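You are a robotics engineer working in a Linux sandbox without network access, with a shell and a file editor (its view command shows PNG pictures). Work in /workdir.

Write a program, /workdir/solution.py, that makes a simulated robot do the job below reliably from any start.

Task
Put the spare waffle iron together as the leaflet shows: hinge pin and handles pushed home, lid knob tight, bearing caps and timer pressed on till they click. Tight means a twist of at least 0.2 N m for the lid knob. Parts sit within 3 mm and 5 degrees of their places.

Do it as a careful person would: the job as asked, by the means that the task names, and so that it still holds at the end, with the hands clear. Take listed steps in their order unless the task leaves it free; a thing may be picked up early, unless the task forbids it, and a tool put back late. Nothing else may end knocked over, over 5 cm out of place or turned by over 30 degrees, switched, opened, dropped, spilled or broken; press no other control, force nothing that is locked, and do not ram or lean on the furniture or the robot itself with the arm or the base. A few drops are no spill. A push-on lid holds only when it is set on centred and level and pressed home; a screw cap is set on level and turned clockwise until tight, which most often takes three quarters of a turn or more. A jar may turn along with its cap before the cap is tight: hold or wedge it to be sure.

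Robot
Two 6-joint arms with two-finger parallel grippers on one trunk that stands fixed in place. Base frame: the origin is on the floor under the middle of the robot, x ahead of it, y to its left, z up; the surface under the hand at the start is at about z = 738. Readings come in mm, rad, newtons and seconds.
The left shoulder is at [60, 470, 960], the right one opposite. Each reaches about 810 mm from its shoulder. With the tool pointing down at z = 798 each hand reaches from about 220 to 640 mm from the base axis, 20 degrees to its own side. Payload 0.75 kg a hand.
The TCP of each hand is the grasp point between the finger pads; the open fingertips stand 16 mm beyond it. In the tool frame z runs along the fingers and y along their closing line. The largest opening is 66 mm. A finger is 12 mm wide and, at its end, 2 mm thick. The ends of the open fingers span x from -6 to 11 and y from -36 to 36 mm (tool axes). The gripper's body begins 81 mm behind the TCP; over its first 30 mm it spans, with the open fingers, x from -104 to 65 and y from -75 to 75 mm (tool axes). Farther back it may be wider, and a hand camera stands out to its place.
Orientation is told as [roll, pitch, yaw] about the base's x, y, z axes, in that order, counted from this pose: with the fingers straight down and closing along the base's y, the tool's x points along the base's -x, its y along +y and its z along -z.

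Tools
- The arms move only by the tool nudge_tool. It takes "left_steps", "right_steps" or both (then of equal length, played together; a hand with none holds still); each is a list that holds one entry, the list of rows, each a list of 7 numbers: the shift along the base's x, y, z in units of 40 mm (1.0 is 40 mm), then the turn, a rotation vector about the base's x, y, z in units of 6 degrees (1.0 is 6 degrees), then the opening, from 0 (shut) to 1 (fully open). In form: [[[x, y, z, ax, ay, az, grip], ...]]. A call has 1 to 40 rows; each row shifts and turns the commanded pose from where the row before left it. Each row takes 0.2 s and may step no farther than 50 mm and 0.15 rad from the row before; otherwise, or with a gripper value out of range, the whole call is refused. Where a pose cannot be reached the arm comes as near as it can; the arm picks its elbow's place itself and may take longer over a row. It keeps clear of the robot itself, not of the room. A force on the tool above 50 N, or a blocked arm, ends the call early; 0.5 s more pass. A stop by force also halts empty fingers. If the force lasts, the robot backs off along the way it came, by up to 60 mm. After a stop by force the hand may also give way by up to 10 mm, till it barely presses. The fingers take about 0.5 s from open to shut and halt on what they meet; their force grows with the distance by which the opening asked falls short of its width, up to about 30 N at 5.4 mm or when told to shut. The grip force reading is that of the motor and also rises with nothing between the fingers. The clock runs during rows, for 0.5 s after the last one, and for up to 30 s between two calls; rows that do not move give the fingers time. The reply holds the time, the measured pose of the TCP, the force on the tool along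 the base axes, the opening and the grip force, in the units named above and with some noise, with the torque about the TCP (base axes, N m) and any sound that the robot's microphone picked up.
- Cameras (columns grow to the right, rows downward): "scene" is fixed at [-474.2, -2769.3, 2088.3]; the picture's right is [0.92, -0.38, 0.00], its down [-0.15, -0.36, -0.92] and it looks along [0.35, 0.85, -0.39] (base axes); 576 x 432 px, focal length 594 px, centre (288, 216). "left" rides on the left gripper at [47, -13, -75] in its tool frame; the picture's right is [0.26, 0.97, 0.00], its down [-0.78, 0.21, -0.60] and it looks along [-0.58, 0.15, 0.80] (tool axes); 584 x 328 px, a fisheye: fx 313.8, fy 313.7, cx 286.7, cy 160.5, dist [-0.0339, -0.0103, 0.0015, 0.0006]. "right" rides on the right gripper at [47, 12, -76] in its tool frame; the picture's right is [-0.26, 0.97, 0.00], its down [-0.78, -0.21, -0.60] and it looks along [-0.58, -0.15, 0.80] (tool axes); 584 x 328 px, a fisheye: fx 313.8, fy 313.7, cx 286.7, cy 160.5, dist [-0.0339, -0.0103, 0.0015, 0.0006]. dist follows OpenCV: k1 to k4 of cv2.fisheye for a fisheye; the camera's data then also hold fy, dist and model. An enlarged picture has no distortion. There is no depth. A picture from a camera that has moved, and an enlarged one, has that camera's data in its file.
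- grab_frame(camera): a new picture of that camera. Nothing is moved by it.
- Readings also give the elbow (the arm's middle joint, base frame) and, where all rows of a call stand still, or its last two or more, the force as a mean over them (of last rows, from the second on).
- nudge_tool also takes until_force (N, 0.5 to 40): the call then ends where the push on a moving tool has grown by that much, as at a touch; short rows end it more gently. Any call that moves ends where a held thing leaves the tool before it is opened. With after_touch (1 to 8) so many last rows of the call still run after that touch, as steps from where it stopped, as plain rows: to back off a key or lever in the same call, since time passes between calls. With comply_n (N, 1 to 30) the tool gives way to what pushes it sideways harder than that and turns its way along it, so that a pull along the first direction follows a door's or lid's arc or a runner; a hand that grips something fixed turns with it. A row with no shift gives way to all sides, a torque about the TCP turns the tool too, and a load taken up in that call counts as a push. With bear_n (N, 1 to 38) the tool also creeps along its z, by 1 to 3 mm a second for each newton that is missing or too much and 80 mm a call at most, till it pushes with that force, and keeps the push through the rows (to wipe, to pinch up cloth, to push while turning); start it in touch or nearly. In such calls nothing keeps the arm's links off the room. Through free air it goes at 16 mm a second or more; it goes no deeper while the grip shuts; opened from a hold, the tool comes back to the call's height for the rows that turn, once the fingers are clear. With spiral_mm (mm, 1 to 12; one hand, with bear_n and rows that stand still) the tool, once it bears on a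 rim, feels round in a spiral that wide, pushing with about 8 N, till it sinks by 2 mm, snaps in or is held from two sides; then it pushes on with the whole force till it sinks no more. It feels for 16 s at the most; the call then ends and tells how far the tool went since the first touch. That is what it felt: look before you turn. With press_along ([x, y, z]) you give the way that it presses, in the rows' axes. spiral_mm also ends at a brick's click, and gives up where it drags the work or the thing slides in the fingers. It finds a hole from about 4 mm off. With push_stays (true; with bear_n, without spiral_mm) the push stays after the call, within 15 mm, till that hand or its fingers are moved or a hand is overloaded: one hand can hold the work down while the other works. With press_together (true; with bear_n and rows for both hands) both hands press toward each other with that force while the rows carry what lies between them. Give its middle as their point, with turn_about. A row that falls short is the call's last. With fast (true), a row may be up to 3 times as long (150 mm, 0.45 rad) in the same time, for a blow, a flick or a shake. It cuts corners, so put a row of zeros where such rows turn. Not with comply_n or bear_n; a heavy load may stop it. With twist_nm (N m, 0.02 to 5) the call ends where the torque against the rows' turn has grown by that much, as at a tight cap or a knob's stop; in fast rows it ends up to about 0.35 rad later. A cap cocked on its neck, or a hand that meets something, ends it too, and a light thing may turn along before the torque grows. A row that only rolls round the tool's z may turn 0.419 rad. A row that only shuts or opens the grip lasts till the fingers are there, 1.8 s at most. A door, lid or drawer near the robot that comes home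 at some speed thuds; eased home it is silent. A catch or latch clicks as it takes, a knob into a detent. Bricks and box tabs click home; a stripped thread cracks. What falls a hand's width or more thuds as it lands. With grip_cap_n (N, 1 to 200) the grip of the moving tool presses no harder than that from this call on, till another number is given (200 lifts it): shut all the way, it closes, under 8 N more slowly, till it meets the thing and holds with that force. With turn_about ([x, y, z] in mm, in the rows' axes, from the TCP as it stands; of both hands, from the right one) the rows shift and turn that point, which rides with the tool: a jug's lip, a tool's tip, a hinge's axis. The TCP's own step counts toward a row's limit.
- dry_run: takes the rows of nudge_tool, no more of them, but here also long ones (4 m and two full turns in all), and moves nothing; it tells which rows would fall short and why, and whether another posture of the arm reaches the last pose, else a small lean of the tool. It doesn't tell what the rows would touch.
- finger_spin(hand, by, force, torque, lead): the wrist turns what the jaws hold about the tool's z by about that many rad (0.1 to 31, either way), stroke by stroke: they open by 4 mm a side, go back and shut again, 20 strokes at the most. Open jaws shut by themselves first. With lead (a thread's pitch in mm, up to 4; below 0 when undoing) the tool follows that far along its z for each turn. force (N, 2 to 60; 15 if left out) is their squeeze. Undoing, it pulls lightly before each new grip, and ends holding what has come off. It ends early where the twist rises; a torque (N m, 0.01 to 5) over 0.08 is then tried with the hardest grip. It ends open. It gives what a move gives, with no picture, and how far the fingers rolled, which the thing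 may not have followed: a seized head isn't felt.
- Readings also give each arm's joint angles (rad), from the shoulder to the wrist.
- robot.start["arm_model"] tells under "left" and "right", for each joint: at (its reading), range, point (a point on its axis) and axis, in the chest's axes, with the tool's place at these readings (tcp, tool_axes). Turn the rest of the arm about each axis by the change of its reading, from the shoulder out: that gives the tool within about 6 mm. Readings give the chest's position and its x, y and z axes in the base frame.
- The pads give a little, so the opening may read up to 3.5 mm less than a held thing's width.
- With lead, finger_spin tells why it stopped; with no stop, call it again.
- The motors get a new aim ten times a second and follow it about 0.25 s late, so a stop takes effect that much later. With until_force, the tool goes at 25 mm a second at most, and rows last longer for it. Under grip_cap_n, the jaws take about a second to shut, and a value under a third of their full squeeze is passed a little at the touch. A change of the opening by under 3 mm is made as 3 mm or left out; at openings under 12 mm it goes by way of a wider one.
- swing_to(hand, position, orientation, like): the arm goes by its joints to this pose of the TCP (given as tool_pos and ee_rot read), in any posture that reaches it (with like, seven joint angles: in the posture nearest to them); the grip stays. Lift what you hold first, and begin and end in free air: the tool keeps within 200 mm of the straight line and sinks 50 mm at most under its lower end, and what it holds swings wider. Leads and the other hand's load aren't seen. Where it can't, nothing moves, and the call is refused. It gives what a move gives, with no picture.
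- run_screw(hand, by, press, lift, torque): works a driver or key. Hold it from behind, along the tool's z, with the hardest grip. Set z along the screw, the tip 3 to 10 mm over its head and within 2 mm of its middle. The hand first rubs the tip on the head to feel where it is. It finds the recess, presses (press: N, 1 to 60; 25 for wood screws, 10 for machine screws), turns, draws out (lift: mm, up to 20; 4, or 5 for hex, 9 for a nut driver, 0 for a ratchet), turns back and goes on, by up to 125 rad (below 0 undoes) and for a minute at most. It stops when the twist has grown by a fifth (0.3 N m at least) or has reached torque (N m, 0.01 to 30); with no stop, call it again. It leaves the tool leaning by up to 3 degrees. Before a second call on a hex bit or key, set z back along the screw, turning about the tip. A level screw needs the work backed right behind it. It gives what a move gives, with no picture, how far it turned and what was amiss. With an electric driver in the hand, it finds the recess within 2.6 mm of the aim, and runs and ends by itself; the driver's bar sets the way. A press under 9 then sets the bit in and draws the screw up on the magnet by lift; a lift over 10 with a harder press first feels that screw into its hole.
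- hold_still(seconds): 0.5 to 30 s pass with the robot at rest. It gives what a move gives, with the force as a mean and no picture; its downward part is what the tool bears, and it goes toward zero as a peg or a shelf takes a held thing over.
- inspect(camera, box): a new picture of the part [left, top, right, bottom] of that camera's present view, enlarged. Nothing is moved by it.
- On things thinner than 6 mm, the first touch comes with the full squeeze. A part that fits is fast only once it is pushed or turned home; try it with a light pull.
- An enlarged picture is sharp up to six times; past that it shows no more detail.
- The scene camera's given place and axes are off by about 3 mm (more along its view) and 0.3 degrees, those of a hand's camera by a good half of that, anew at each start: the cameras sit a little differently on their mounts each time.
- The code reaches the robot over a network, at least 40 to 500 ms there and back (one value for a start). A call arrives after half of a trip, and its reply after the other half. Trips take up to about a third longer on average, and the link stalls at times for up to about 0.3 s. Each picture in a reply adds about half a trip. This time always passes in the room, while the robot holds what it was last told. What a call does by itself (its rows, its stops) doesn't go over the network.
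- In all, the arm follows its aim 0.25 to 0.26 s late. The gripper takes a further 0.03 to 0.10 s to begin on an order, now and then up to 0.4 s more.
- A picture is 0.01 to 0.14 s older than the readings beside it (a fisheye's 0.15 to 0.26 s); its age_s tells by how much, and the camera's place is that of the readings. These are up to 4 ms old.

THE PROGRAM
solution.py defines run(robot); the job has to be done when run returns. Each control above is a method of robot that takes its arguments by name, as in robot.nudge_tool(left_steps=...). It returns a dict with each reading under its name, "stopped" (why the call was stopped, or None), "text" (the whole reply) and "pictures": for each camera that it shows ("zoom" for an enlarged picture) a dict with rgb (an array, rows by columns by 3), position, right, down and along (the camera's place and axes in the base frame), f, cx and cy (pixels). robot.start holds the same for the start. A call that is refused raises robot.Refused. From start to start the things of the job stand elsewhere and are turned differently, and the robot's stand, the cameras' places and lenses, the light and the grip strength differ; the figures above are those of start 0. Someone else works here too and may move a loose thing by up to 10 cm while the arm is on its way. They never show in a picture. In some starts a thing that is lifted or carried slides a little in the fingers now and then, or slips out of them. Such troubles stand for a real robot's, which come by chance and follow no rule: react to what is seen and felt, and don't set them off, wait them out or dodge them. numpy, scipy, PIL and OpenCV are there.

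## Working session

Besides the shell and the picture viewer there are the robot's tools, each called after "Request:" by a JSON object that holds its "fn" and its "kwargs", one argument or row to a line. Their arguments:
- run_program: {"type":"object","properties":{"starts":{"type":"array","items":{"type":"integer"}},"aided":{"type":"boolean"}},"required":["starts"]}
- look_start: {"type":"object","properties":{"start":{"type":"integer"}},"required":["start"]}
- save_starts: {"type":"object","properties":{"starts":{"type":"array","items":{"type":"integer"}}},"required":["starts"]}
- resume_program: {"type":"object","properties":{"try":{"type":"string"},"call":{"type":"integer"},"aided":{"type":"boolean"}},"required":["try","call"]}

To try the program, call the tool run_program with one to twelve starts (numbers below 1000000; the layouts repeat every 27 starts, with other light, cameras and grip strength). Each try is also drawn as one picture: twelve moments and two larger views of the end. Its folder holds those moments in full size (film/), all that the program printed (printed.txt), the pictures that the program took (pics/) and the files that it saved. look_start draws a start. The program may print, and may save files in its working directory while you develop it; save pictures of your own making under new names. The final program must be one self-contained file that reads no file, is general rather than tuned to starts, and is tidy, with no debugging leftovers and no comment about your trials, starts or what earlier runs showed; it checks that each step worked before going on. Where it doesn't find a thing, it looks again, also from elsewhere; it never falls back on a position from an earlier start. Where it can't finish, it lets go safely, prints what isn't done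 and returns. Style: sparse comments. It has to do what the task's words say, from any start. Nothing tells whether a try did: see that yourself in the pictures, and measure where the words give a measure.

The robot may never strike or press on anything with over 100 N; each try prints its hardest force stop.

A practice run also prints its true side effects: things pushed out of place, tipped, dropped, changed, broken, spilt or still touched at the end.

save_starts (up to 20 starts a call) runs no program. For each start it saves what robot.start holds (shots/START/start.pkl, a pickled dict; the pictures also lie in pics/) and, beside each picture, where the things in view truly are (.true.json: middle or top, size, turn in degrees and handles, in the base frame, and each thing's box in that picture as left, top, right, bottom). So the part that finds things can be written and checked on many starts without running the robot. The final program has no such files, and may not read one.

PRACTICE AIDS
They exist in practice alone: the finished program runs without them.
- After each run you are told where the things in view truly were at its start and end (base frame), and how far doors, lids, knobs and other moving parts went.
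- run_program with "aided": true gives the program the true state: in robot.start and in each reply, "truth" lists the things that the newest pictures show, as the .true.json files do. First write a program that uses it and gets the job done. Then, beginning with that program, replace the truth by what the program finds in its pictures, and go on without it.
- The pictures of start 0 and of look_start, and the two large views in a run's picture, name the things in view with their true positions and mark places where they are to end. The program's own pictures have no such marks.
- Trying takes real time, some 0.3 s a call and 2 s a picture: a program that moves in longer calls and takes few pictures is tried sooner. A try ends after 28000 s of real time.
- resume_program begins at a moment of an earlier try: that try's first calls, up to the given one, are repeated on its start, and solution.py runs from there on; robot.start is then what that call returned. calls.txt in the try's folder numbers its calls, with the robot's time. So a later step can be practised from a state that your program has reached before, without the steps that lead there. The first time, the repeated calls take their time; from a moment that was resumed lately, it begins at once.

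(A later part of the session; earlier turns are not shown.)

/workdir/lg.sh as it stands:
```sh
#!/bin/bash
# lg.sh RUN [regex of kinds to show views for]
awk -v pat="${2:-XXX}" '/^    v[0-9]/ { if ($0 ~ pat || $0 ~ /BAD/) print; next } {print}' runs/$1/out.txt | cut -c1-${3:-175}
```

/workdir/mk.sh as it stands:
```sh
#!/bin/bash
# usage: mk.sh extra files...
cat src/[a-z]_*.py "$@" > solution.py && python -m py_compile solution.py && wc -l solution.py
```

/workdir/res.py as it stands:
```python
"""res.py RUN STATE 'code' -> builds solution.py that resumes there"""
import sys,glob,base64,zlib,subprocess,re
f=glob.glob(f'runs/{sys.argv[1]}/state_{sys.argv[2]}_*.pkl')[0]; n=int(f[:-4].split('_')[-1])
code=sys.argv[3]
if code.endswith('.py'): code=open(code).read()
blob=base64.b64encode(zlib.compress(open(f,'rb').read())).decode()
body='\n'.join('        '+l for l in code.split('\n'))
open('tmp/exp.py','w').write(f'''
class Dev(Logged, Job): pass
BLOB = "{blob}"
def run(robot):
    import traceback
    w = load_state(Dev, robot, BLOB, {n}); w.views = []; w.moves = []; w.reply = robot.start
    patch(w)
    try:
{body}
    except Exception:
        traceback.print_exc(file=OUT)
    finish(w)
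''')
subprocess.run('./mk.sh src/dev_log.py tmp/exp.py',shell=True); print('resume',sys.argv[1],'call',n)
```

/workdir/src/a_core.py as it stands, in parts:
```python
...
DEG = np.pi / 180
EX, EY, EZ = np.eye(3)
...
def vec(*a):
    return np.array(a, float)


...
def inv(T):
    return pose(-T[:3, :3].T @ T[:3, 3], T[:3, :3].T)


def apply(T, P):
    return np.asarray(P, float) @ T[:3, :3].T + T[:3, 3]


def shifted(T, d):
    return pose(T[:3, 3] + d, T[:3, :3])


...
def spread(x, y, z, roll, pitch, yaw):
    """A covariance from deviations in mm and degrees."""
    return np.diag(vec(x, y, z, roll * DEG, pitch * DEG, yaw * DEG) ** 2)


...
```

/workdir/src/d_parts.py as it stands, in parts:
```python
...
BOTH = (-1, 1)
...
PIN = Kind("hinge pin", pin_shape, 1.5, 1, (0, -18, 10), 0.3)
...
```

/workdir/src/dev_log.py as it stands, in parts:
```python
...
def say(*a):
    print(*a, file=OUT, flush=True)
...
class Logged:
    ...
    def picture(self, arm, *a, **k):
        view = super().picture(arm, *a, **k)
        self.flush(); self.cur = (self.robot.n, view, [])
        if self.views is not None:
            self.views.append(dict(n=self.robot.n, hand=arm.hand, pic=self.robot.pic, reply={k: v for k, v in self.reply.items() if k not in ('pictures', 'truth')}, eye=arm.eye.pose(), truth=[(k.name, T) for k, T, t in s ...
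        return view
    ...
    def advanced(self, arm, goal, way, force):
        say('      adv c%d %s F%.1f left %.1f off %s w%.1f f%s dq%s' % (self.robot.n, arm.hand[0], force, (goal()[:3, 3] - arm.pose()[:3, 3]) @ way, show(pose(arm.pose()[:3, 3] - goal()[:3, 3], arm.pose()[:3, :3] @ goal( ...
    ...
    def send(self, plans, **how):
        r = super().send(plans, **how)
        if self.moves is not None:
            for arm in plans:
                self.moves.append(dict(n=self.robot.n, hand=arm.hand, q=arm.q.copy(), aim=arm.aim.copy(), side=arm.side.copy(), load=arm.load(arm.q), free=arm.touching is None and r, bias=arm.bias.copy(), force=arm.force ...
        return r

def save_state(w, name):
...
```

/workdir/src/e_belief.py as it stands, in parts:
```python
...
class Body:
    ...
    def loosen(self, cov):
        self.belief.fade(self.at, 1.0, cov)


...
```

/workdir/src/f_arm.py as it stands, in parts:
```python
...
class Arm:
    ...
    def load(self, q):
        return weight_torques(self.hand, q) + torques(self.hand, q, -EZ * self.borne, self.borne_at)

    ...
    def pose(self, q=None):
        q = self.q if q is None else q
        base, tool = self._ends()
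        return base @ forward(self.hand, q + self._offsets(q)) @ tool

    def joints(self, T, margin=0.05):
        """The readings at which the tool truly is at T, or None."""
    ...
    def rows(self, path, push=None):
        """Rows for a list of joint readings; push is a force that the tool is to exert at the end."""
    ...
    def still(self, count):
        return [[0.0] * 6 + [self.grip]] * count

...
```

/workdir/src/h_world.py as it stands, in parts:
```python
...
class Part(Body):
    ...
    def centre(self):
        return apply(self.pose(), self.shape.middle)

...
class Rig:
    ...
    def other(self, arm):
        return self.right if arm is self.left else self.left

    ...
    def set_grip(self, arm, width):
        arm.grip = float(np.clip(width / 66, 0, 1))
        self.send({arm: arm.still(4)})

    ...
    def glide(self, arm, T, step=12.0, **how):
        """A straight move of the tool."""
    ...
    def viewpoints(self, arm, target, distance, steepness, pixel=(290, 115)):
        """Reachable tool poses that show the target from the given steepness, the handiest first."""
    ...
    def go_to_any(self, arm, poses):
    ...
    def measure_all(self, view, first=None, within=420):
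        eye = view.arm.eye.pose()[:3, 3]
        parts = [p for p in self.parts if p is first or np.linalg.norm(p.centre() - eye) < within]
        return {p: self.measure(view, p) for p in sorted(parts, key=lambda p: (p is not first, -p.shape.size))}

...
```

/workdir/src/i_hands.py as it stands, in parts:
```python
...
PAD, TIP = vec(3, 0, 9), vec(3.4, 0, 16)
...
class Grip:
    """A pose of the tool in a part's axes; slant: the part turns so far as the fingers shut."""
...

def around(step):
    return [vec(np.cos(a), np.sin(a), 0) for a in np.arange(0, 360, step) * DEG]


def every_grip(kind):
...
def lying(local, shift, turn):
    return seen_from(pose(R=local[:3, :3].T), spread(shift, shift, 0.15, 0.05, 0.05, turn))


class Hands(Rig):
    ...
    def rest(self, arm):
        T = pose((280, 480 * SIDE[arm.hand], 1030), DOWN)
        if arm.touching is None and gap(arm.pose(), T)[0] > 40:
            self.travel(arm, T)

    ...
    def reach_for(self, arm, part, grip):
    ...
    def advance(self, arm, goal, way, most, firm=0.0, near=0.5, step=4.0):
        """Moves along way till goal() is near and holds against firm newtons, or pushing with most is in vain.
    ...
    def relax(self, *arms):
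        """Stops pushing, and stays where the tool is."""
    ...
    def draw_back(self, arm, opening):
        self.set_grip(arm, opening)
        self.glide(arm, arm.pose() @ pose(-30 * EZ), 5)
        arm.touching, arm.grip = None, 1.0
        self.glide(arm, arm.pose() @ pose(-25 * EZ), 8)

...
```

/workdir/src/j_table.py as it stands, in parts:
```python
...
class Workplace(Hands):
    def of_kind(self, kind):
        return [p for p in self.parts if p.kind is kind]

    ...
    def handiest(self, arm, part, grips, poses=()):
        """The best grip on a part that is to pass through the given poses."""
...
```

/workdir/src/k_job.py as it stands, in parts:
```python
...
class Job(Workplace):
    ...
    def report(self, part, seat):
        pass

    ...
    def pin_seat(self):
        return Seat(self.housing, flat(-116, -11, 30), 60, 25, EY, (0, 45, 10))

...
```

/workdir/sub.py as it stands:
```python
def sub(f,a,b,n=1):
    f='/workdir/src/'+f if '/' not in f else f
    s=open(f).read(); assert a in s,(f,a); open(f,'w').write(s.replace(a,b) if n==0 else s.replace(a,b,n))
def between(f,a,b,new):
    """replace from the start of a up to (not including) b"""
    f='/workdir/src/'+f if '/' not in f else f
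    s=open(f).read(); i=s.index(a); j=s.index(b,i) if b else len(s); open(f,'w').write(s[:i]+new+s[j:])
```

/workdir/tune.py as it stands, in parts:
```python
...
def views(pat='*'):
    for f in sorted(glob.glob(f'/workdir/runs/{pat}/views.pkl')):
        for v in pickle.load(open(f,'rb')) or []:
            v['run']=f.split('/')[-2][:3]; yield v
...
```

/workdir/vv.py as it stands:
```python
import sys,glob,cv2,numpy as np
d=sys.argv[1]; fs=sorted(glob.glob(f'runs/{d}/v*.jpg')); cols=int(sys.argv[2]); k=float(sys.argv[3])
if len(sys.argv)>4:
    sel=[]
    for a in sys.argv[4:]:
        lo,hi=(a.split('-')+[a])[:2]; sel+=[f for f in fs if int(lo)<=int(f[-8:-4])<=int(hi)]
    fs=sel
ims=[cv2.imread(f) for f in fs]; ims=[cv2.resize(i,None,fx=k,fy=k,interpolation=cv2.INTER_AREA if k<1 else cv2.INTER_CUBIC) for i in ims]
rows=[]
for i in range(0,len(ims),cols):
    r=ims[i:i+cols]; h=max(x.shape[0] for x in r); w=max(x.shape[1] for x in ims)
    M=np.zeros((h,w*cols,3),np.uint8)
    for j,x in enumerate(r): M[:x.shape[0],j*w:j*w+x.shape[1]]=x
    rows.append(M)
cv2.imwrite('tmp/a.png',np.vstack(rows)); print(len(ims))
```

View /workdir/tmp/a.png

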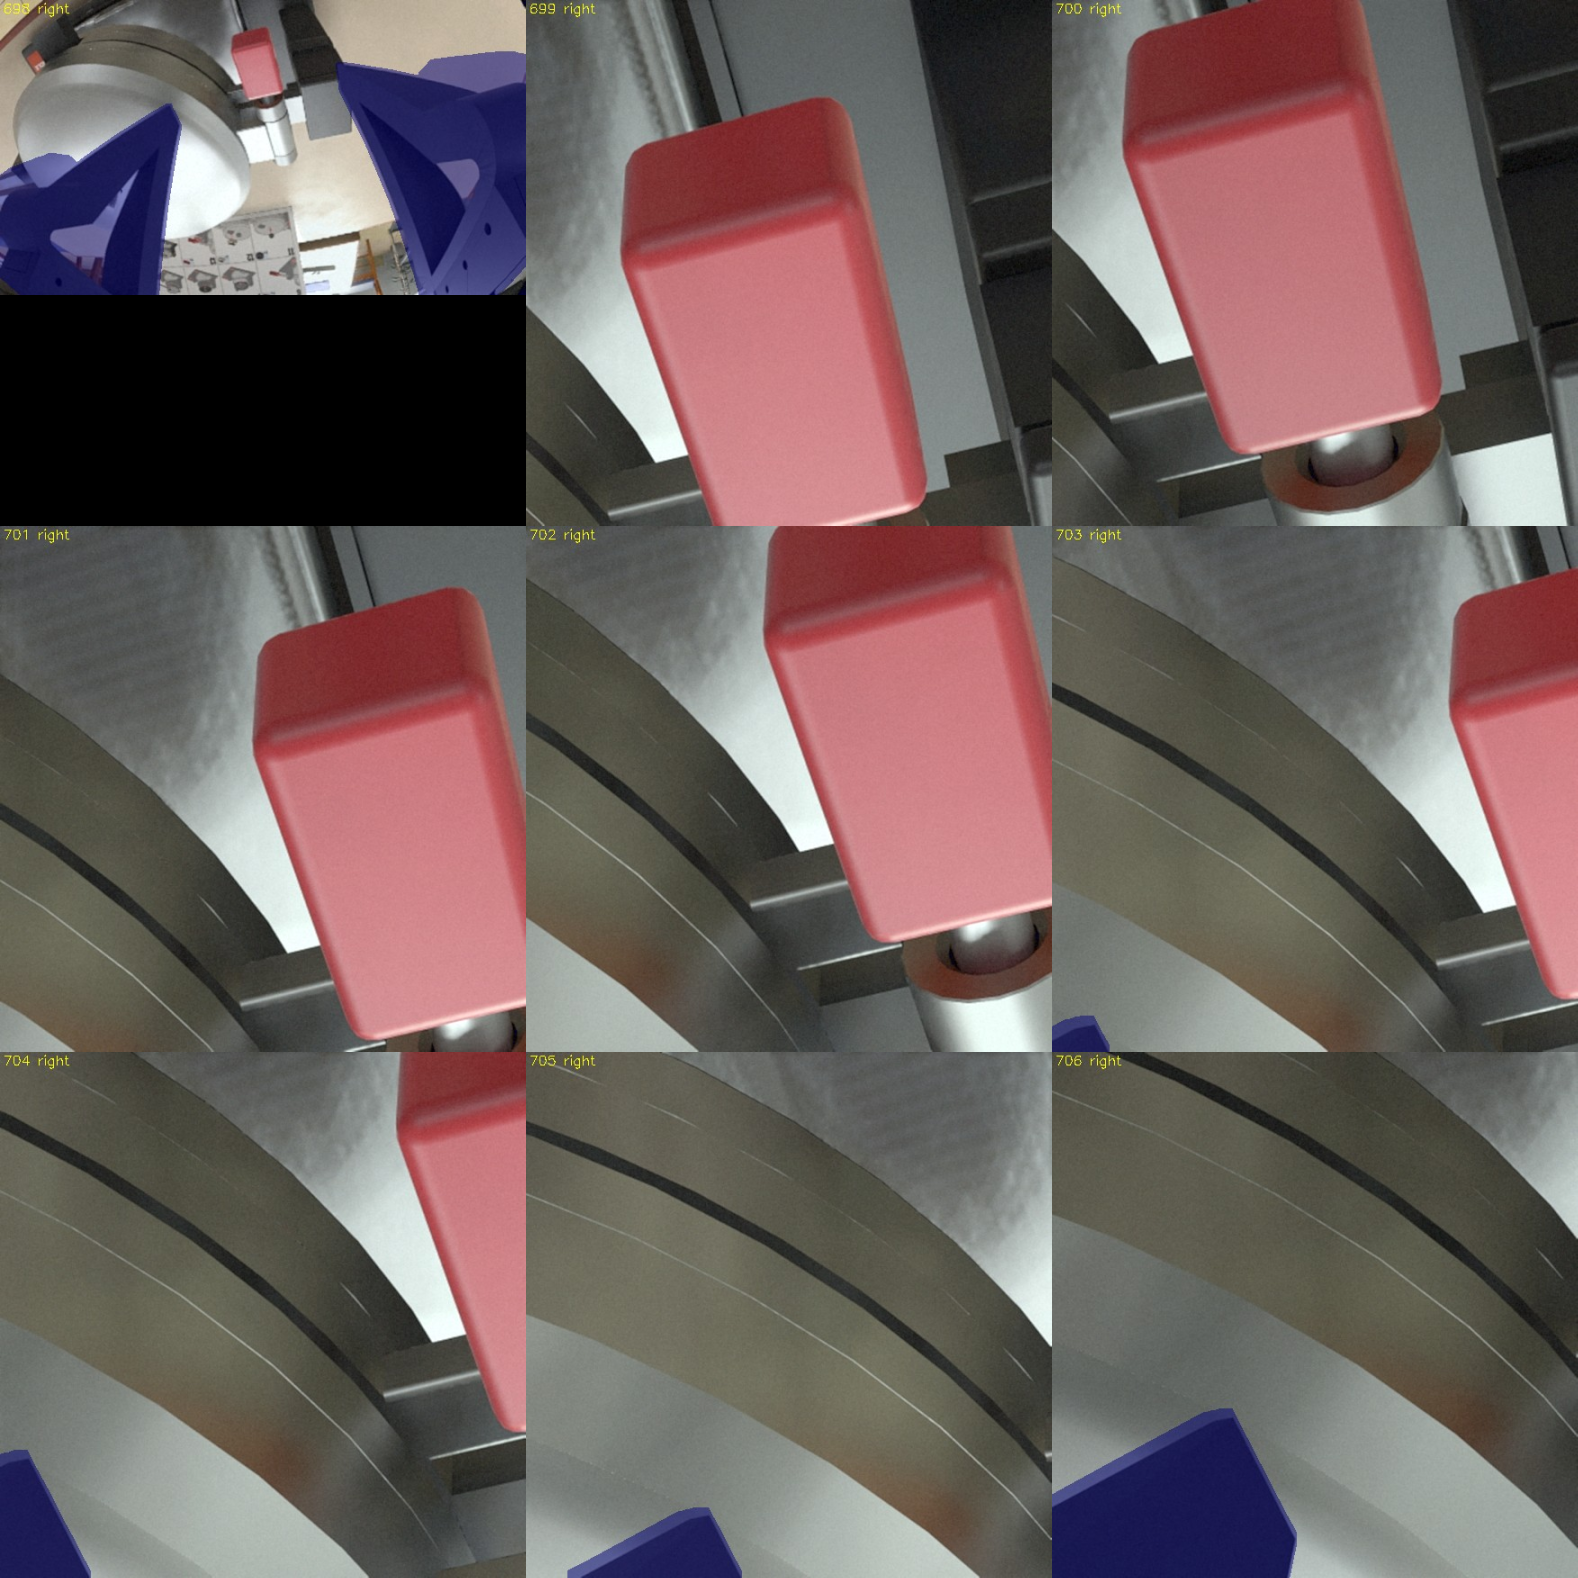

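```bash
cd /workdir; python - <<'E'
from sub import *
sub('src/i_hands.py','''def around(step):''','''def pokes_at(point, way):
    """Poses in which the shut fingers meet an upright face with the corner of their tips."""
    found = []
    for lean in (20, 30, 40, 50):
        for k in BOTH:
            closing, approach = k * np.cross(way, EZ), np.sin(lean * DEG) * way - np.cos(lean * DEG) * EZ
            R = np.array([np.cross(closing, approach), closing, approach]).T
            corner = TIP + 5 * np.sign(R[:, 0] @ way) * EX
            found.append(Grip(point + R @ (PAD - corner), closing, approach, 0, abs(lean - 40) / 40, play=0))
    return found


def around(step):''')
E
cat > tmp/e.py <<'E'
seat = w.pin_seat(); arm = w.right; pin = w.of_kind(PIN)[0]
A = w.table.pose() @ w.axes
spot = apply(A, (0, 215, 110))
say(w.go_to_any(arm, w.viewpoints(arm, spot, 380, (22, 30), (290, 115))))
w.picture(arm)
for x in (-150, -50, 50, 150):
    for z in (50, 130):
        w.picture(arm, apply(A, (x, 215 + (z-110)*0.3, z)), 130)
grip = w.handiest(arm, pin, pokes_at(vec(0, -50, 10), EY))
w.reach_for(arm, pin, grip)
save_state(w, 'poke')
way = seat.way()
goal = lambda: seat.pose(-5) @ grip.T
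for most in (2, 4, 7):
    left = w.advance(arm, goal, way, most, step=3)
    v = w.picture(w.left, pin.centre(), 150)
    pin.loosen(spread(0.3, 3, 0.3, 1, 3, 1)); w.frame.loosen(lying(w.frame.local, 1, 0.5))
    w.measure_all(v, w.housing, 400); w.report(pin, seat)
    save_state(w, 'poke%d' % most)
E
python res.py 027_start24 pr tmp/e.py
```

```text
2377 solution.py
resume 027_start24 call 697
```

Request:
{"fn": "resume_program", "kwargs": {
  "try": "027_start24",
  "call": 697,
  "aided": true
}}

```text
start 24: the program ran to its end; ended at 1308 s after 41 calls; force stops 0; side effects: iron pin is still touched; picture: runs/028_start24/film.png
truly, at the start (base frame, mm): waffle iron frame middle [633.0, -211.0, 801.0], turned -84.0 degrees; drip pan middle [691.0, -685.0, 765.0], turned -79.0 degrees; bearing block middle [437.0, -111.0, 769.0], turned -101.0 degrees; bearing block middle [483.0, -187.0, 769.0], turned -83.0 degrees; iron housing middle [367.0, 201.0, 774.0], turned -83.0 degrees; eared waffle grid middle [614.0, 105.0, 762.0], turned -84.0 degrees; bossed waffle grid middle [598.0, 346.0, 778.0], turned -77.0 degrees; iron lid middle [440.0, -622.0, 772.0], turned -85.0 degrees; hinge pin middle [359.0, -319.0, 759.0], turned -109.0 degrees; iron handle middle [478.0, -350.0, 759.0], turned -101.0 degrees; iron handle middle [589.0, -448.0, 759.0], turned -9.0 degrees; bearing cap middle [454.0, -45.0, 767.0], turned -74.0 degrees; bearing cap middle [315.0, -118.0, 767.0], turned -178.0 degrees; lid knob middle [429.0, -172.0, 760.0], turned 180.0 degrees; clip-on timer middle [705.0, -468.0, 759.0], turned -68.0 degrees
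truly, at the end (base frame, mm): waffle iron frame middle [404.0, -123.0, 801.0], turned -84.0 degrees; drip pan middle [405.0, -123.0, 783.0], turned 96.0 degrees; bearing block middle [389.0, 26.0, 861.0], turned -85.0 degrees; iron housing middle [409.0, -165.0, 880.0], turned -84.0 degrees; eared waffle grid middle [404.0, -124.0, 872.0], turned -84.0 degrees; bossed waffle grid middle [403.0, -124.0, 907.0], turned 157.0 degrees; iron lid middle [409.0, -186.0, 908.0], turned -85.0 degrees; hinge pin middle [381.0, -10.0, 895.0], turned -84.0 degrees; iron handle middle [395.0, -717.0, 759.0], turned 97.0 degrees; iron handle middle [589.0, -448.0, 759.0], turned -9.0 degrees; bearing cap middle [389.0, 26.0, 871.0], turned -85.0 degrees; bearing cap middle [419.0, -273.0, 871.0], turned -83.0 degrees; clip-on timer middle [705.0, -468.0, 759.0], turned -68.0 degrees
```

```bash
cd /workdir; ./lg.sh 028_start24 "hinge" 190;  rm -f tmp/a.png; python vv.py 028_start24 3 0.9 699 700 701 702 703 704 705 706 707; python -c "
import cv2
a=cv2.imread('tmp/a.png'); cv2.imwrite('tmp/a.png',a[::-1,::-1])"
```

```text
True
    v709 r hinge pin     ok  m0.81 n 51 s 4.3 d(0.3 -1.2 0.8 | -0.4 -1.0 1.3) err [-1.1   0.13 -2.3 ] -0.4
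      adv c714 r F0.0 left 2.1 off (-1.6 -1.2 1.4 | -0.5 -0.0 0.1) w0.0 f[-2. -4.  1.] dq[-0.2  1.   0.1 -0.1 -0.2 -0. ]
      adv c715 r F0.0 left -1.6 off (-0.7 -0.9 -2.7 | -0.6 0.1 -0.0) w0.0 f[ -3. -12.   1.] dq[-0.3  0.9 -0.5 -0.3 -0.6  0.2]
## saved poke 715
      adv c716 r F0.0 left 12.2 off (-12.1 -1.4 -2.0 | -0.5 0.3 -0.5) w0.0 f[ 4. 15. -3.] dq[-0.2 -0.9  0.8 -0.7 -1.   0.2]
      adv c717 r F0.0 left 10.3 off (-10.2 -0.7 -0.9 | -0.0 0.1 -0.0) w0.0 f[ 3. 15. -3.] dq[-0.3 -0.5  0.2 -0.3 -0.3 -0.4]
      adv c718 r F0.0 left 8.0 off (-8.0 0.1 1.2 | -0.1 0.1 0.1) w0.0 f[-1. -3. -5.] dq[-0.3 -0.5 -0.1 -0.4 -0.5 -0. ]
      adv c719 r F0.0 left 5.2 off (-5.2 -0.4 1.3 | 0.0 0.0 0.0) w0.0 f[ 3. 10. -2.] dq[-0.2 -0.1  0.4 -0.3 -0.5  0.1]
      adv c720 r F0.0 left 3.7 off (-3.5 -1.8 -1.6 | -0.3 0.1 -0.1) w0.0 f[-2. -8.  3.] dq[-0.3  1.  -0.3 -0.3 -0.6 -0.3]
      adv c721 r F0.0 left 2.8 off (-2.8 -0.2 -2.3 | -0.5 -0.0 0.2) w0.0 f[ -4. -12.   1.] dq[-0.5  0.8 -0.6  0.2 -0.5 -0.4]
      adv c722 r F0.8 left 2.7 off (-2.7 -0.3 -2.3 | -0.5 0.2 0.2) w0.0 f[-1.  2. -6.] dq[-0.8 -0.7 -0.6 -0.1 -0.4 -0.3]
      adv c723 r F1.9 left 2.4 off (-2.4 -0.4 -1.3 | -0.4 0.2 0.1) w0.0 f[-2.  1. -6.] dq[-1.1 -0.7 -0.6 -0.4 -0.3 -0.3]
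      adv c724 r F2.0 left 2.4 off (-2.5 0.8 0.1 | -0.3 0.1 0.1) w0.0 f[-4. -0. -7.] dq[-1.2 -0.7 -0.4 -0.4 -0.5 -0.3]
    v725 l hinge pin     ok  m0.70 n129 s 9.6 d(-0.2 8.3 0.4 | 0.0 -1.5 -1.4) err [-0.12  0.71 -1.72] -1.7
   REPORT c725 hinge pin vs seat (2.0 -1.3 -1.1 | -1.8 -3.5 -1.7) truth [380.0, -10.0, 895.0] z[883.0, 906.0] yaw -84.0
## saved poke2 725
      adv c726 r F0.0 left 2.4 off (-2.6 1.6 0.6 | 0.3 -0.0 0.1) w0.0 f[-2.  1. -1.] dq[-0.6  0.5 -0.5 -0.1 -0.3 -0.5]
      adv c727 r F0.8 left 2.5 off (-2.7 1.5 0.5 | -0.0 -0.1 0.5) w0.0 f[1. 6. 0.] dq[-0.9  0.4  0.3 -0.2 -0.4 -0.1]
      adv c728 r F1.9 left 2.3 off (-2.2 -0.8 -1.4 | -0.2 -0.0 -0.0) w0.0 f[ 1. 14. -2.] dq[-1.2 -0.6  0.4 -0.4 -0.7 -0.1]
      adv c729 r F3.4 left 2.1 off (-2.0 -1.0 -1.5 | -0.5 -0.1 0.4) w0.0 f[-1.  7. -4.] dq[-1.7 -0.6  0.1 -0.2 -0.5 -0.1]
      adv c730 r F4.0 left 1.9 off (-1.9 -0.6 -1.0 | -0.5 0.3 0.2) w0.0 f[-5. -1. -6.] dq[-1.9 -0.6 -0.4 -0.7 -0.5  0.3]
    v731 l hinge pin     ok  m0.71 n129 s 0.7 d(-0.4 -0.2 0.5 | 0.2 -0.0 -0.5) err [-0.01  0.57 -1.62] -2.3
   REPORT c731 hinge pin vs seat (2.0 -1.2 -0.9 | -1.7 -3.5 -2.2) truth [380.0, -10.0, 895.0] z[883.0, 906.0] yaw -84.0
## saved poke4 731
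      adv c732 r F0.0 left 2.6 off (-2.7 0.5 0.3 | -0.1 0.3 0.1) w0.0 f[-2. -5. -5.] dq[-0.5 -0.3 -0.4 -0.6 -0.5  0.2]
      adv c733 r F0.8 left 2.5 off (-2.5 0.6 0.4 | 0.0 0.3 -0.1) w0.0 f[-4. -0.  0.] dq[-0.8  0.2  0.  -0.7 -0.7  0. ]
      adv c734 r F1.9 left 2.2 off (-2.2 0.0 -1.0 | 0.0 0.3 0.0) w0.0 f[ 1. 10. -2.] dq[-1.  -0.2  0.2 -0.7 -0.3  0. ]
      adv c735 r F3.4 left 2.0 off (-2.0 -0.1 -1.0 | -0.2 0.2 0.1) w0.0 f[-2.  9. -3.] dq[-1.7 -0.5  0.  -0.7 -0.3 -0. ]
      adv c736 r F5.4 left 1.9 off (-1.9 -0.2 -0.9 | -0.2 0.2 0.1) w0.0 f[-4.  5. -5.] dq[-2.4 -0.5 -0.3 -0.9 -0.3 -0.1]
      adv c737 r F7.0 left 1.7 off (-1.7 -0.3 -0.3 | -0.3 0.0 0.2) w0.0 f[-8. -1. -5.] dq[-3.  -0.5 -0.6 -0.9 -0.5  0. ]
    v738 l hinge pin     ok  m0.70 n127 s 0.5 d(-0.6 -0.5 0.3 | -0.4 -0.2 -0.3) err [-0.72  0.42 -1.66] -2.6
   REPORT c738 hinge pin vs seat (1.9 -1.4 -0.8 | -2.1 -3.6 -2.5) truth [381.0, -10.0, 895.0] z[883.0, 906.0] yaw -84.0
## saved poke7 738
9
```

View /workdir/tmp/a.png

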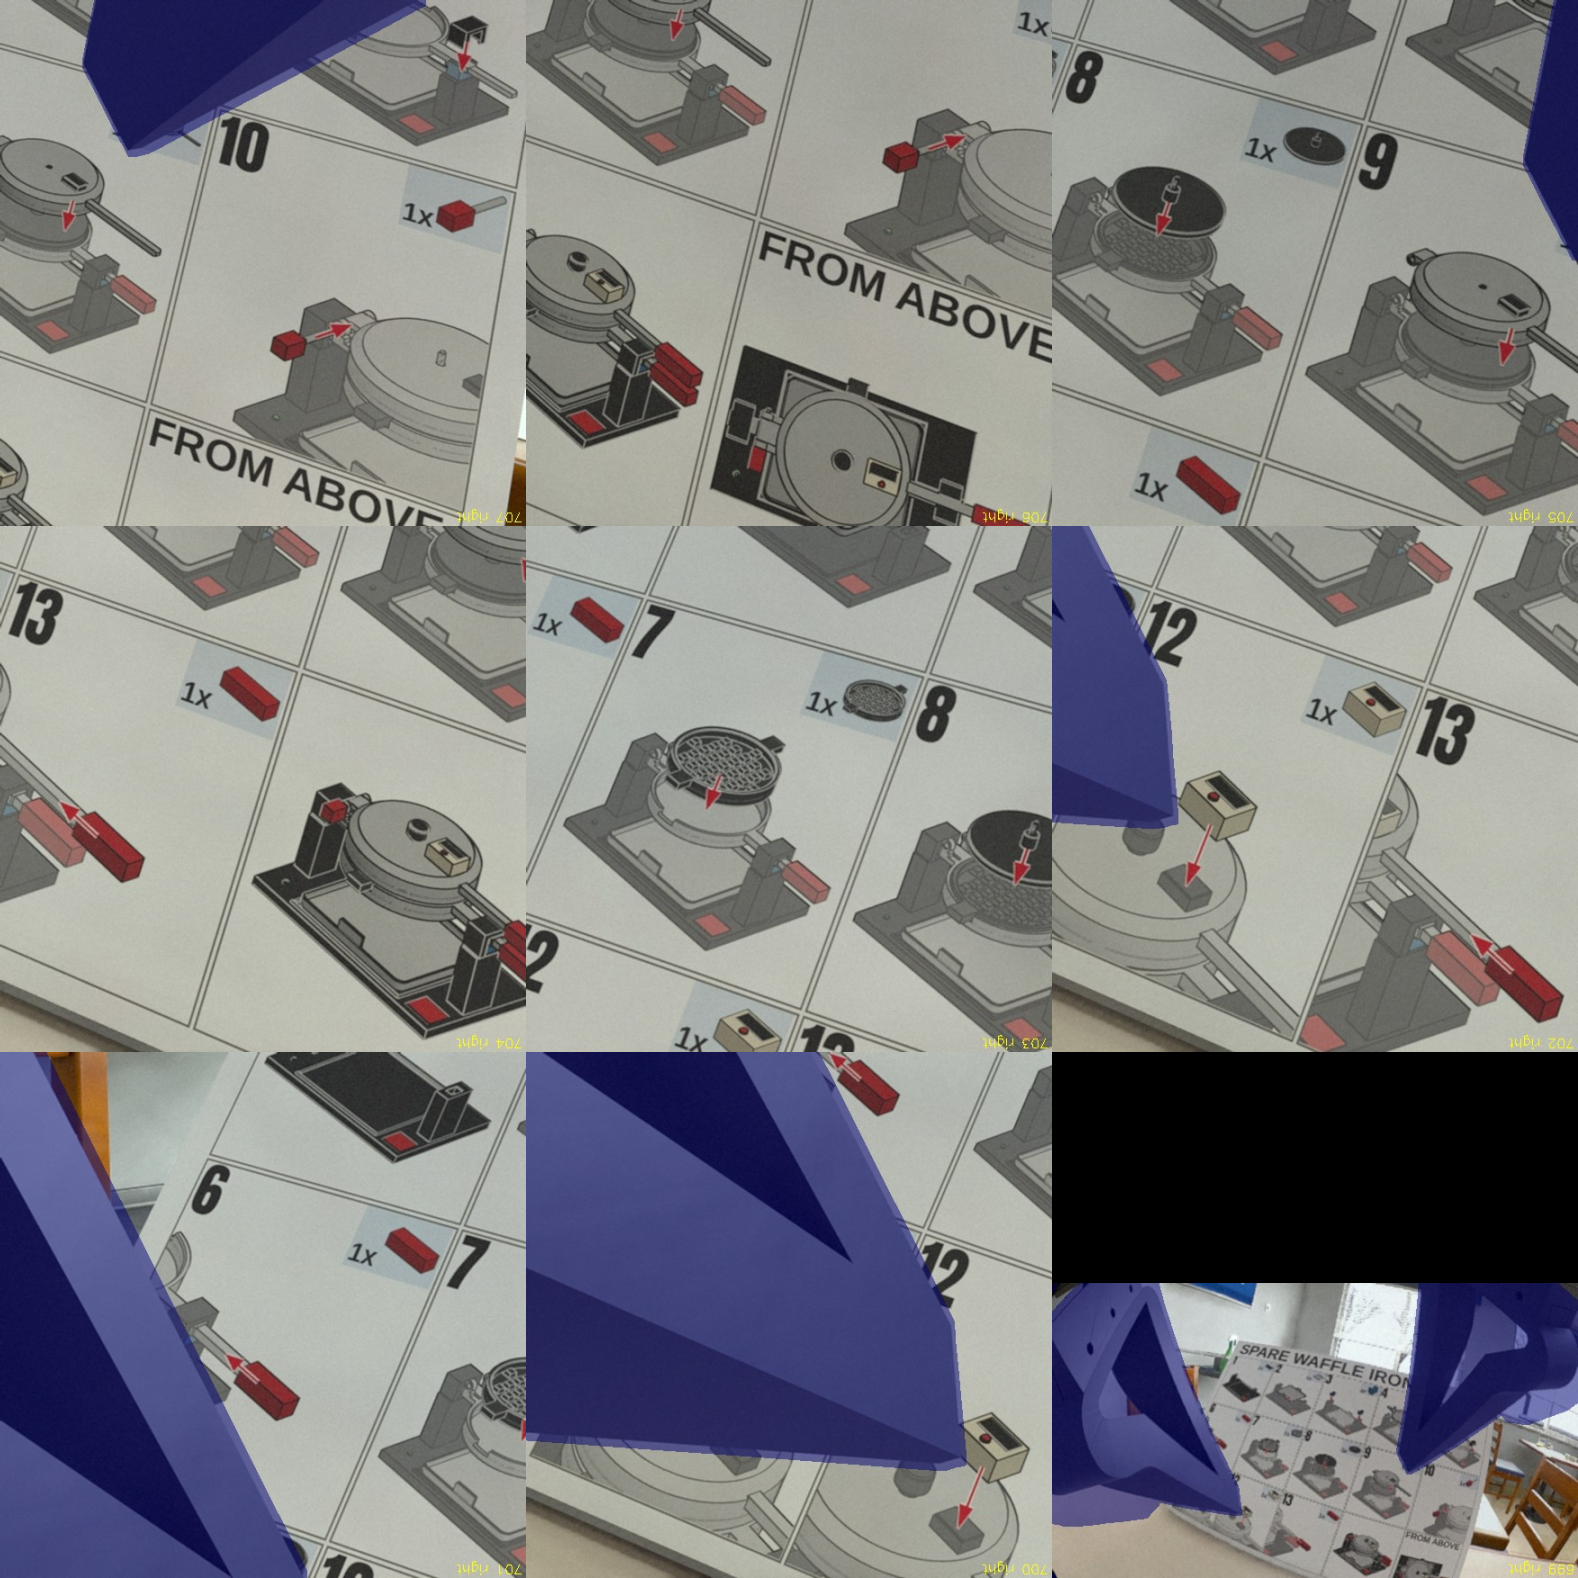

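```bash
cd /workdir; ls runs/028_start24/pics | tail -4; rm -f tmp/a.png; python - <<'E'
import pickle,cv2,numpy as np
V={v['n']:v for v in pickle.load(open('runs/028_start24/views.pkl','rb'))}
a=[cv2.resize(V[n]['pic']['rgb'],None,fx=1.3,fy=1.3,interpolation=cv2.INTER_CUBIC) for n in (725,738)]
cv2.imwrite('tmp/a.png',np.hstack(a)[::-1,::-1,::-1])
E
```

```text
794_zoom.json
794_zoom.png
802_zoom.json
802_zoom.png
```

View /workdir/tmp/a.png

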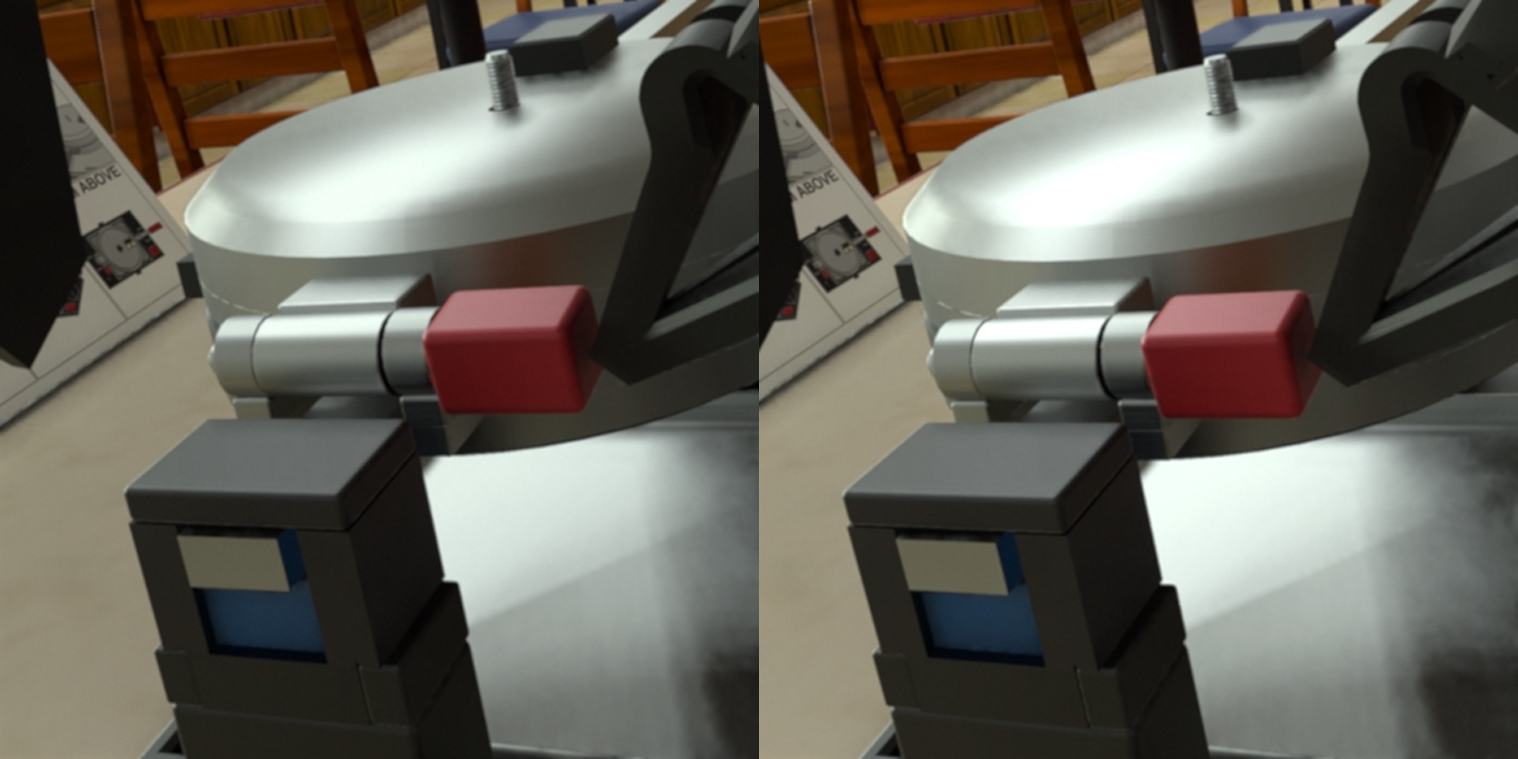

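```bash
cd /workdir; ./lg.sh 023_start24 "XX" 150 | grep -v "adv c[0-9]* l" | tail -70; sed -n '/^def run/,$p' runs/023_start24/solution.py | cut -c1-200
```

```text
      adv c604 r F0.0 left 13.0 off (-0.1 -0.1 13.0 | -0.1 0.4 -0.1) w0.0 f[-0.  1.  3.] dq[-0.1  0.5  0.7 -0.1 -0.6 -0.1]
      adv c605 r F0.0 left 11.1 off (0.1 -0.0 11.1 | 0.1 -0.1 0.0) w0.0 f[4. 2. 5.] dq[-0.   0.5  0.4 -0.  -0.1 -0. ]
      adv c606 r F0.0 left 9.5 off (0.7 -0.3 9.5 | 0.0 -0.2 0.0) w0.0 f[ 2. -0.  5.] dq[ 0.   0.8  0.5  0.1 -0.1 -0. ]
      adv c607 r F0.0 left 7.5 off (0.3 -0.4 7.5 | 0.0 -0.3 -0.1) w0.0 f[2. 1. 6.] dq[ 0.   0.9  0.3  0.4  0.1 -0.2]
      adv c608 r F0.0 left 7.0 off (0.4 -0.4 7.0 | 0.0 -0.2 -0.1) w0.0 f[-2. -1.  7.] dq[ 0.   1.   0.3  0.4 -0.2 -0.2]
      adv c609 r F2.0 left 6.8 off (1.1 -0.4 6.8 | 0.2 -0.4 -0.1) w0.0 f[ 3.  0. 13.] dq[ 0.1  1.2  0.5  0.2 -0.1  0. ]
stem top at 26.785868463578783
      truth before {'frame': array([ 405., -125.,  801.]), 'housing': array([ 409., -167.,  880.]), 'handle': array([ 426., -346.,  875.])} 220.805450
      adv c617 r F0.0 left 0.9 off (0.4 0.9 2.7 | 0.0 0.2 0.0) w0.0 f[10.  6. -2.] dq[-0.3 -0.7  0.7 -0.1 -0.4 -0.3]
      tip [182.     0.42  29.51]
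      truth 183 {'frame': array([ 405., -125.,  801.]), 'housing': array([ 409., -167.,  880.]), 'handle': array([ 426., -346.,  875.])} 220.805450417
      adv c619 r F0.0 left 0.5 off (0.4 0.5 2.3 | -0.0 0.3 0.0) w0.0 f[11.  5. -2.] dq[-0.2 -0.8  0.7 -0.1 -0.5 -0.3]
      tip [185.44   0.37  29.13]
      truth 186 {'frame': array([ 405., -125.,  801.]), 'housing': array([ 409., -167.,  880.]), 'handle': array([ 426., -346.,  875.])} 220.805450417
      adv c621 r F0.0 left 0.9 off (0.7 0.9 2.2 | -0.0 0.3 0.0) w0.0 f[12.  6. -1.] dq[-0.3 -0.9  0.8 -0.  -0.5 -0.3]
      tip [188.09   0.72  29.02]
      truth 189 {'frame': array([ 405., -125.,  801.]), 'housing': array([ 409., -167.,  880.]), 'handle': array([ 427., -347.,  875.])} 221.897761180
      adv c623 r F0.0 left 1.2 off (0.5 1.2 2.3 | -0.0 0.2 0.0) w0.0 f[12.  6. -2.] dq[-0.3 -0.8  0.8 -0.  -0.5 -0.4]
      tip [190.79   0.57  29.11]
      truth 192 {'frame': array([ 405., -125.,  801.]), 'housing': array([ 409., -167.,  880.]), 'handle': array([ 427., -350.,  875.])} 224.883115048
      adv c625 r F0.0 left 1.5 off (0.4 1.6 2.8 | -0.1 0.1 0.1) w0.0 f[11.  7. -2.] dq[-0.4 -0.8  0.8  0.1 -0.5 -0.5]
      tip [193.4    0.55  29.59]
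      truth 195 {'frame': array([ 405., -125.,  801.]), 'housing': array([ 409., -167.,  880.]), 'handle': array([ 427., -352.,  875.])} 226.873612973
      adv c627 r F0.0 left 1.8 off (0.6 1.9 2.9 | 0.0 0.0 0.2) w0.0 f[12.  5. -0.] dq[-0.4 -0.7  0.7  0.  -0.3 -0.3]
      tip [196.11   0.73  29.68]
      truth 198 {'frame': array([ 405., -125.,  801.]), 'housing': array([ 409., -167.,  880.]), 'handle': array([ 427., -355.,  875.])} 229.859736312
      adv c629 r F0.0 left 1.1 off (1.0 1.2 3.1 | 0.0 0.1 0.0) w0.0 f[11.  6. -0.] dq[-0.3 -0.7  0.8  0.  -0.4 -0.4]
      tip [199.84   1.07  29.81]
      truth 201 {'frame': array([ 405., -125.,  801.]), 'housing': array([ 409., -167.,  880.]), 'handle': array([ 428., -359.,  875.])} 233.937813815
      adv c631 r F0.0 left 1.3 off (1.0 1.3 3.5 | 0.0 0.1 0.0) w0.0 f[10.  5. -2.] dq[-0.3 -0.7  0.8  0.1 -0.5 -0.4]
      tip [202.64   1.11  30.2 ]
      truth 204 {'frame': array([ 405., -126.,  801.]), 'housing': array([ 409., -167.,  880.]), 'handle': array([ 428., -361.,  875.])} 235.928191906
def run_steps(w, first, last):
    w.frame.fitted = True
    for k, (step, *how) in enumerate(w.steps()):
        if first <= k <= last:
            say('#### step', k, step.__name__, 'c%d t%.0f cpu%.0f' % (w.robot.n, w.reply['time'], time.process_time()))
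            step(*how); save_state(w, 's%d' % (k + 1))
def patch(w):
    w.clicks = getattr(w, "clicks", 0)
    for arm in w.arms:
        if not hasattr(arm, 'borne'): arm.borne, arm.borne_at = 0.0, np.zeros(3)

class Dev(Logged, Job): pass
BLOB = "eJzsfHk0le37LzKWBhpJMpa5iMqwr20mIXNSIlOmkCGkwUySjCmphCRFZhn2tQ1lzjyWzEQoY4bCec/5Hb1rnXXetc67vn+dtX7XH3utvZ5rP8+9r/U8n+dzf67PfXtTx+RQ/FfcjOYLpXF2NHN0jdYMpTWztLextIoOpTSPDqWV/68vgdHa/D7R/zOPUis6
def run(robot):
    import traceback
    w = load_state(Dev, robot, BLOB, 597); w.views = []; w.moves = []; w.reply = robot.start
    patch(w)
    try:
        arm, brace = w.right, w.left
        seat = Seat(w.housing, flat(221, 0, 10), 66, 33, -EX, (-37, 0, 10)); way = seat.way()
        part = [p for p in w.of_kind(HANDLE) if p.fitted][0]
        def truth(tag):
            w.picture(arm)
            t = {k.name: np.array(t['centre']) for k, _, t in w.robot.truth if k in (HANDLE, HOUSING, FRAME) and t['centre'][2] > 790}
            say('      truth', tag, t, np.linalg.norm((t['handle'] - t['housing'])[:2]) + 41 if 'handle' in t and 'housing' in t else '')
        w.set_grip(arm, 0)
        w.frame.loosen(lying(w.frame.local, 3, 1)); w.housing.loosen(spread(5, 1, 2, 1, 1, 1)); w.measure_all(w.picture(arm), w.housing, 300)
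        part.local = seat.local
        R = min((g.T[:3, :3] for g in grips_at((0, 0, 0), EX, 0, lean=0)), key=lambda R: w.stance(arm, w.housing.pose() @ pose((176, 0, 45), R)))
        at = lambda x, z: w.housing.pose() @ pose(vec(x, 0, z) - R @ TIP, R)
        w.travel(arm, at(180, 60)); w.measure_all(w.picture(arm), w.housing, 300)
        w.glide(arm, at(180, 38), 4); w.settle(arm, lambda: at(180, 36))
        arm.touching = part
        w.advance(arm, lambda: at(180, 20), -EZ, -2, 0, step=2.0)
        z = apply(inv(w.housing.pose()) @ arm.pose(), TIP)[2]; say('stem top at', z)
        w.relax(arm); arm.touching = None
        w.settle(arm, lambda: at(180, z + 2.3), 0.6, 5); truth('before')
        arm.touching = part
        last = arm.joints(at(180, z + 2.3))
        for x in range(183, 205, 3):
            q = arm.joints(at(x, z + 2.3)); arm.last = last
            w.send({arm: arm.rows(list(np.linspace(last, q, 4)[1:])) + arm.still(1)}); last = q
            w.advanced(arm, lambda: at(x, z), -way, 0); say('      tip', apply(inv(w.housing.pose()) @ arm.pose(), TIP)); truth(x)
        
    except Exception:
        traceback.print_exc(file=OUT)
    finish(w)
```

```bash
cd /workdir; cat > tmp/e.py <<'E'
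seat = w.pin_seat(); arm = w.right; pin = w.of_kind(PIN)[0]
way = seat.way()
w.relax(arm)
w.glide(arm, shifted(arm.pose(), -8 * way), 4)
w.draw_back(arm, 0)
spot = apply(w.housing.pose(), (-116, -26.5, 40))
for eye in w.arms:
    Ts = sorted(w.viewpoints(eye, spot, 170, (30, 45, 60, 75, 89)), key=lambda T: abs(((T @ eye.eye.local)[:3, 3] - spot) @ way))
    Ts = [shifted(T, -(((T @ eye.eye.local)[:3, 3] - spot) @ way) * way) for T in Ts[:30]]
    Ts = [T for T in Ts if eye.joints(T) is not None]
    w.rest(w.other(eye))
    say(w.go_to_any(eye, Ts), apply(inv(w.housing.pose()), eye.eye.pose()[:3, 3]))
    w.measure_all(w.picture(eye, spot, 140), pin, 250); w.report(pin, seat)
    w.picture(eye, spot, 40)
save_state(w, 'seen')
grip = w.handiest(arm, pin, [g for g in every_grip(PIN) if g.T[1, 0] < 0])
w.reach_for(arm, pin, grip)
w.set_grip(arm, 0)
T0 = arm.pose(); last = arm.q
for d in range(2, 22, 2):
    q = arm.joints(shifted(T0, -d * way)); arm.last = last
    w.send({arm: arm.rows(list(np.linspace(last, q, 3)[1:])) + arm.still(1)}); last = q
    w.advanced(arm, lambda: shifted(T0, -d * way), -way, 0)
w.picture(arm); w.report(pin, seat)
E
python res.py 028_start24 poke7 tmp/e.py
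```

```text
2382 solution.py
resume 028_start24 call 738
```

Request:
{"fn": "resume_program", "kwargs": {
  "try": "028_start24",
  "call": 738,
  "aided": true
}}

```text
start 24: the program ran to its end; ended at 1375 s after 34 calls; force stops 0; side effects: iron pin is still touched; picture: runs/029_start24/film.png
truly, at the start (base frame, mm): waffle iron frame middle [633.0, -211.0, 801.0], turned -84.0 degrees; drip pan middle [691.0, -685.0, 765.0], turned -79.0 degrees; bearing block middle [437.0, -111.0, 769.0], turned -101.0 degrees; bearing block middle [483.0, -187.0, 769.0], turned -83.0 degrees; iron housing middle [367.0, 201.0, 774.0], turned -83.0 degrees; eared waffle grid middle [614.0, 105.0, 762.0], turned -84.0 degrees; bossed waffle grid middle [598.0, 346.0, 778.0], turned -77.0 degrees; iron lid middle [440.0, -622.0, 772.0], turned -85.0 degrees; hinge pin middle [359.0, -319.0, 759.0], turned -109.0 degrees; iron handle middle [478.0, -350.0, 759.0], turned -101.0 degrees; iron handle middle [589.0, -448.0, 759.0], turned -9.0 degrees; bearing cap middle [454.0, -45.0, 767.0], turned -74.0 degrees; bearing cap middle [315.0, -118.0, 767.0], turned -178.0 degrees; lid knob middle [429.0, -172.0, 760.0], turned 180.0 degrees; clip-on timer middle [705.0, -468.0, 759.0], turned -68.0 degrees
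truly, at the end (base frame, mm): waffle iron frame middle [404.0, -123.0, 801.0], turned -84.0 degrees; drip pan middle [405.0, -123.0, 783.0], turned 96.0 degrees; bearing block middle [389.0, 26.0, 861.0], turned -84.0 degrees; iron housing middle [408.0, -165.0, 880.0], turned -84.0 degrees; eared waffle grid middle [403.0, -124.0, 872.0], turned -84.0 degrees; iron lid middle [409.0, -187.0, 908.0], turned -85.0 degrees; hinge pin middle [364.0, -12.0, 894.0], turned -85.0 degrees; iron handle middle [395.0, -717.0, 759.0], turned 97.0 degrees; bearing cap middle [389.0, 26.0, 871.0], turned -85.0 degrees; bearing cap middle [419.0, -273.0, 871.0], turned -83.0 degrees; lid knob middle [512.0, -764.0, 760.0], turned 97.0 degrees; clip-on timer middle [705.0, -468.0, 759.0], turned -68.0 degrees
```

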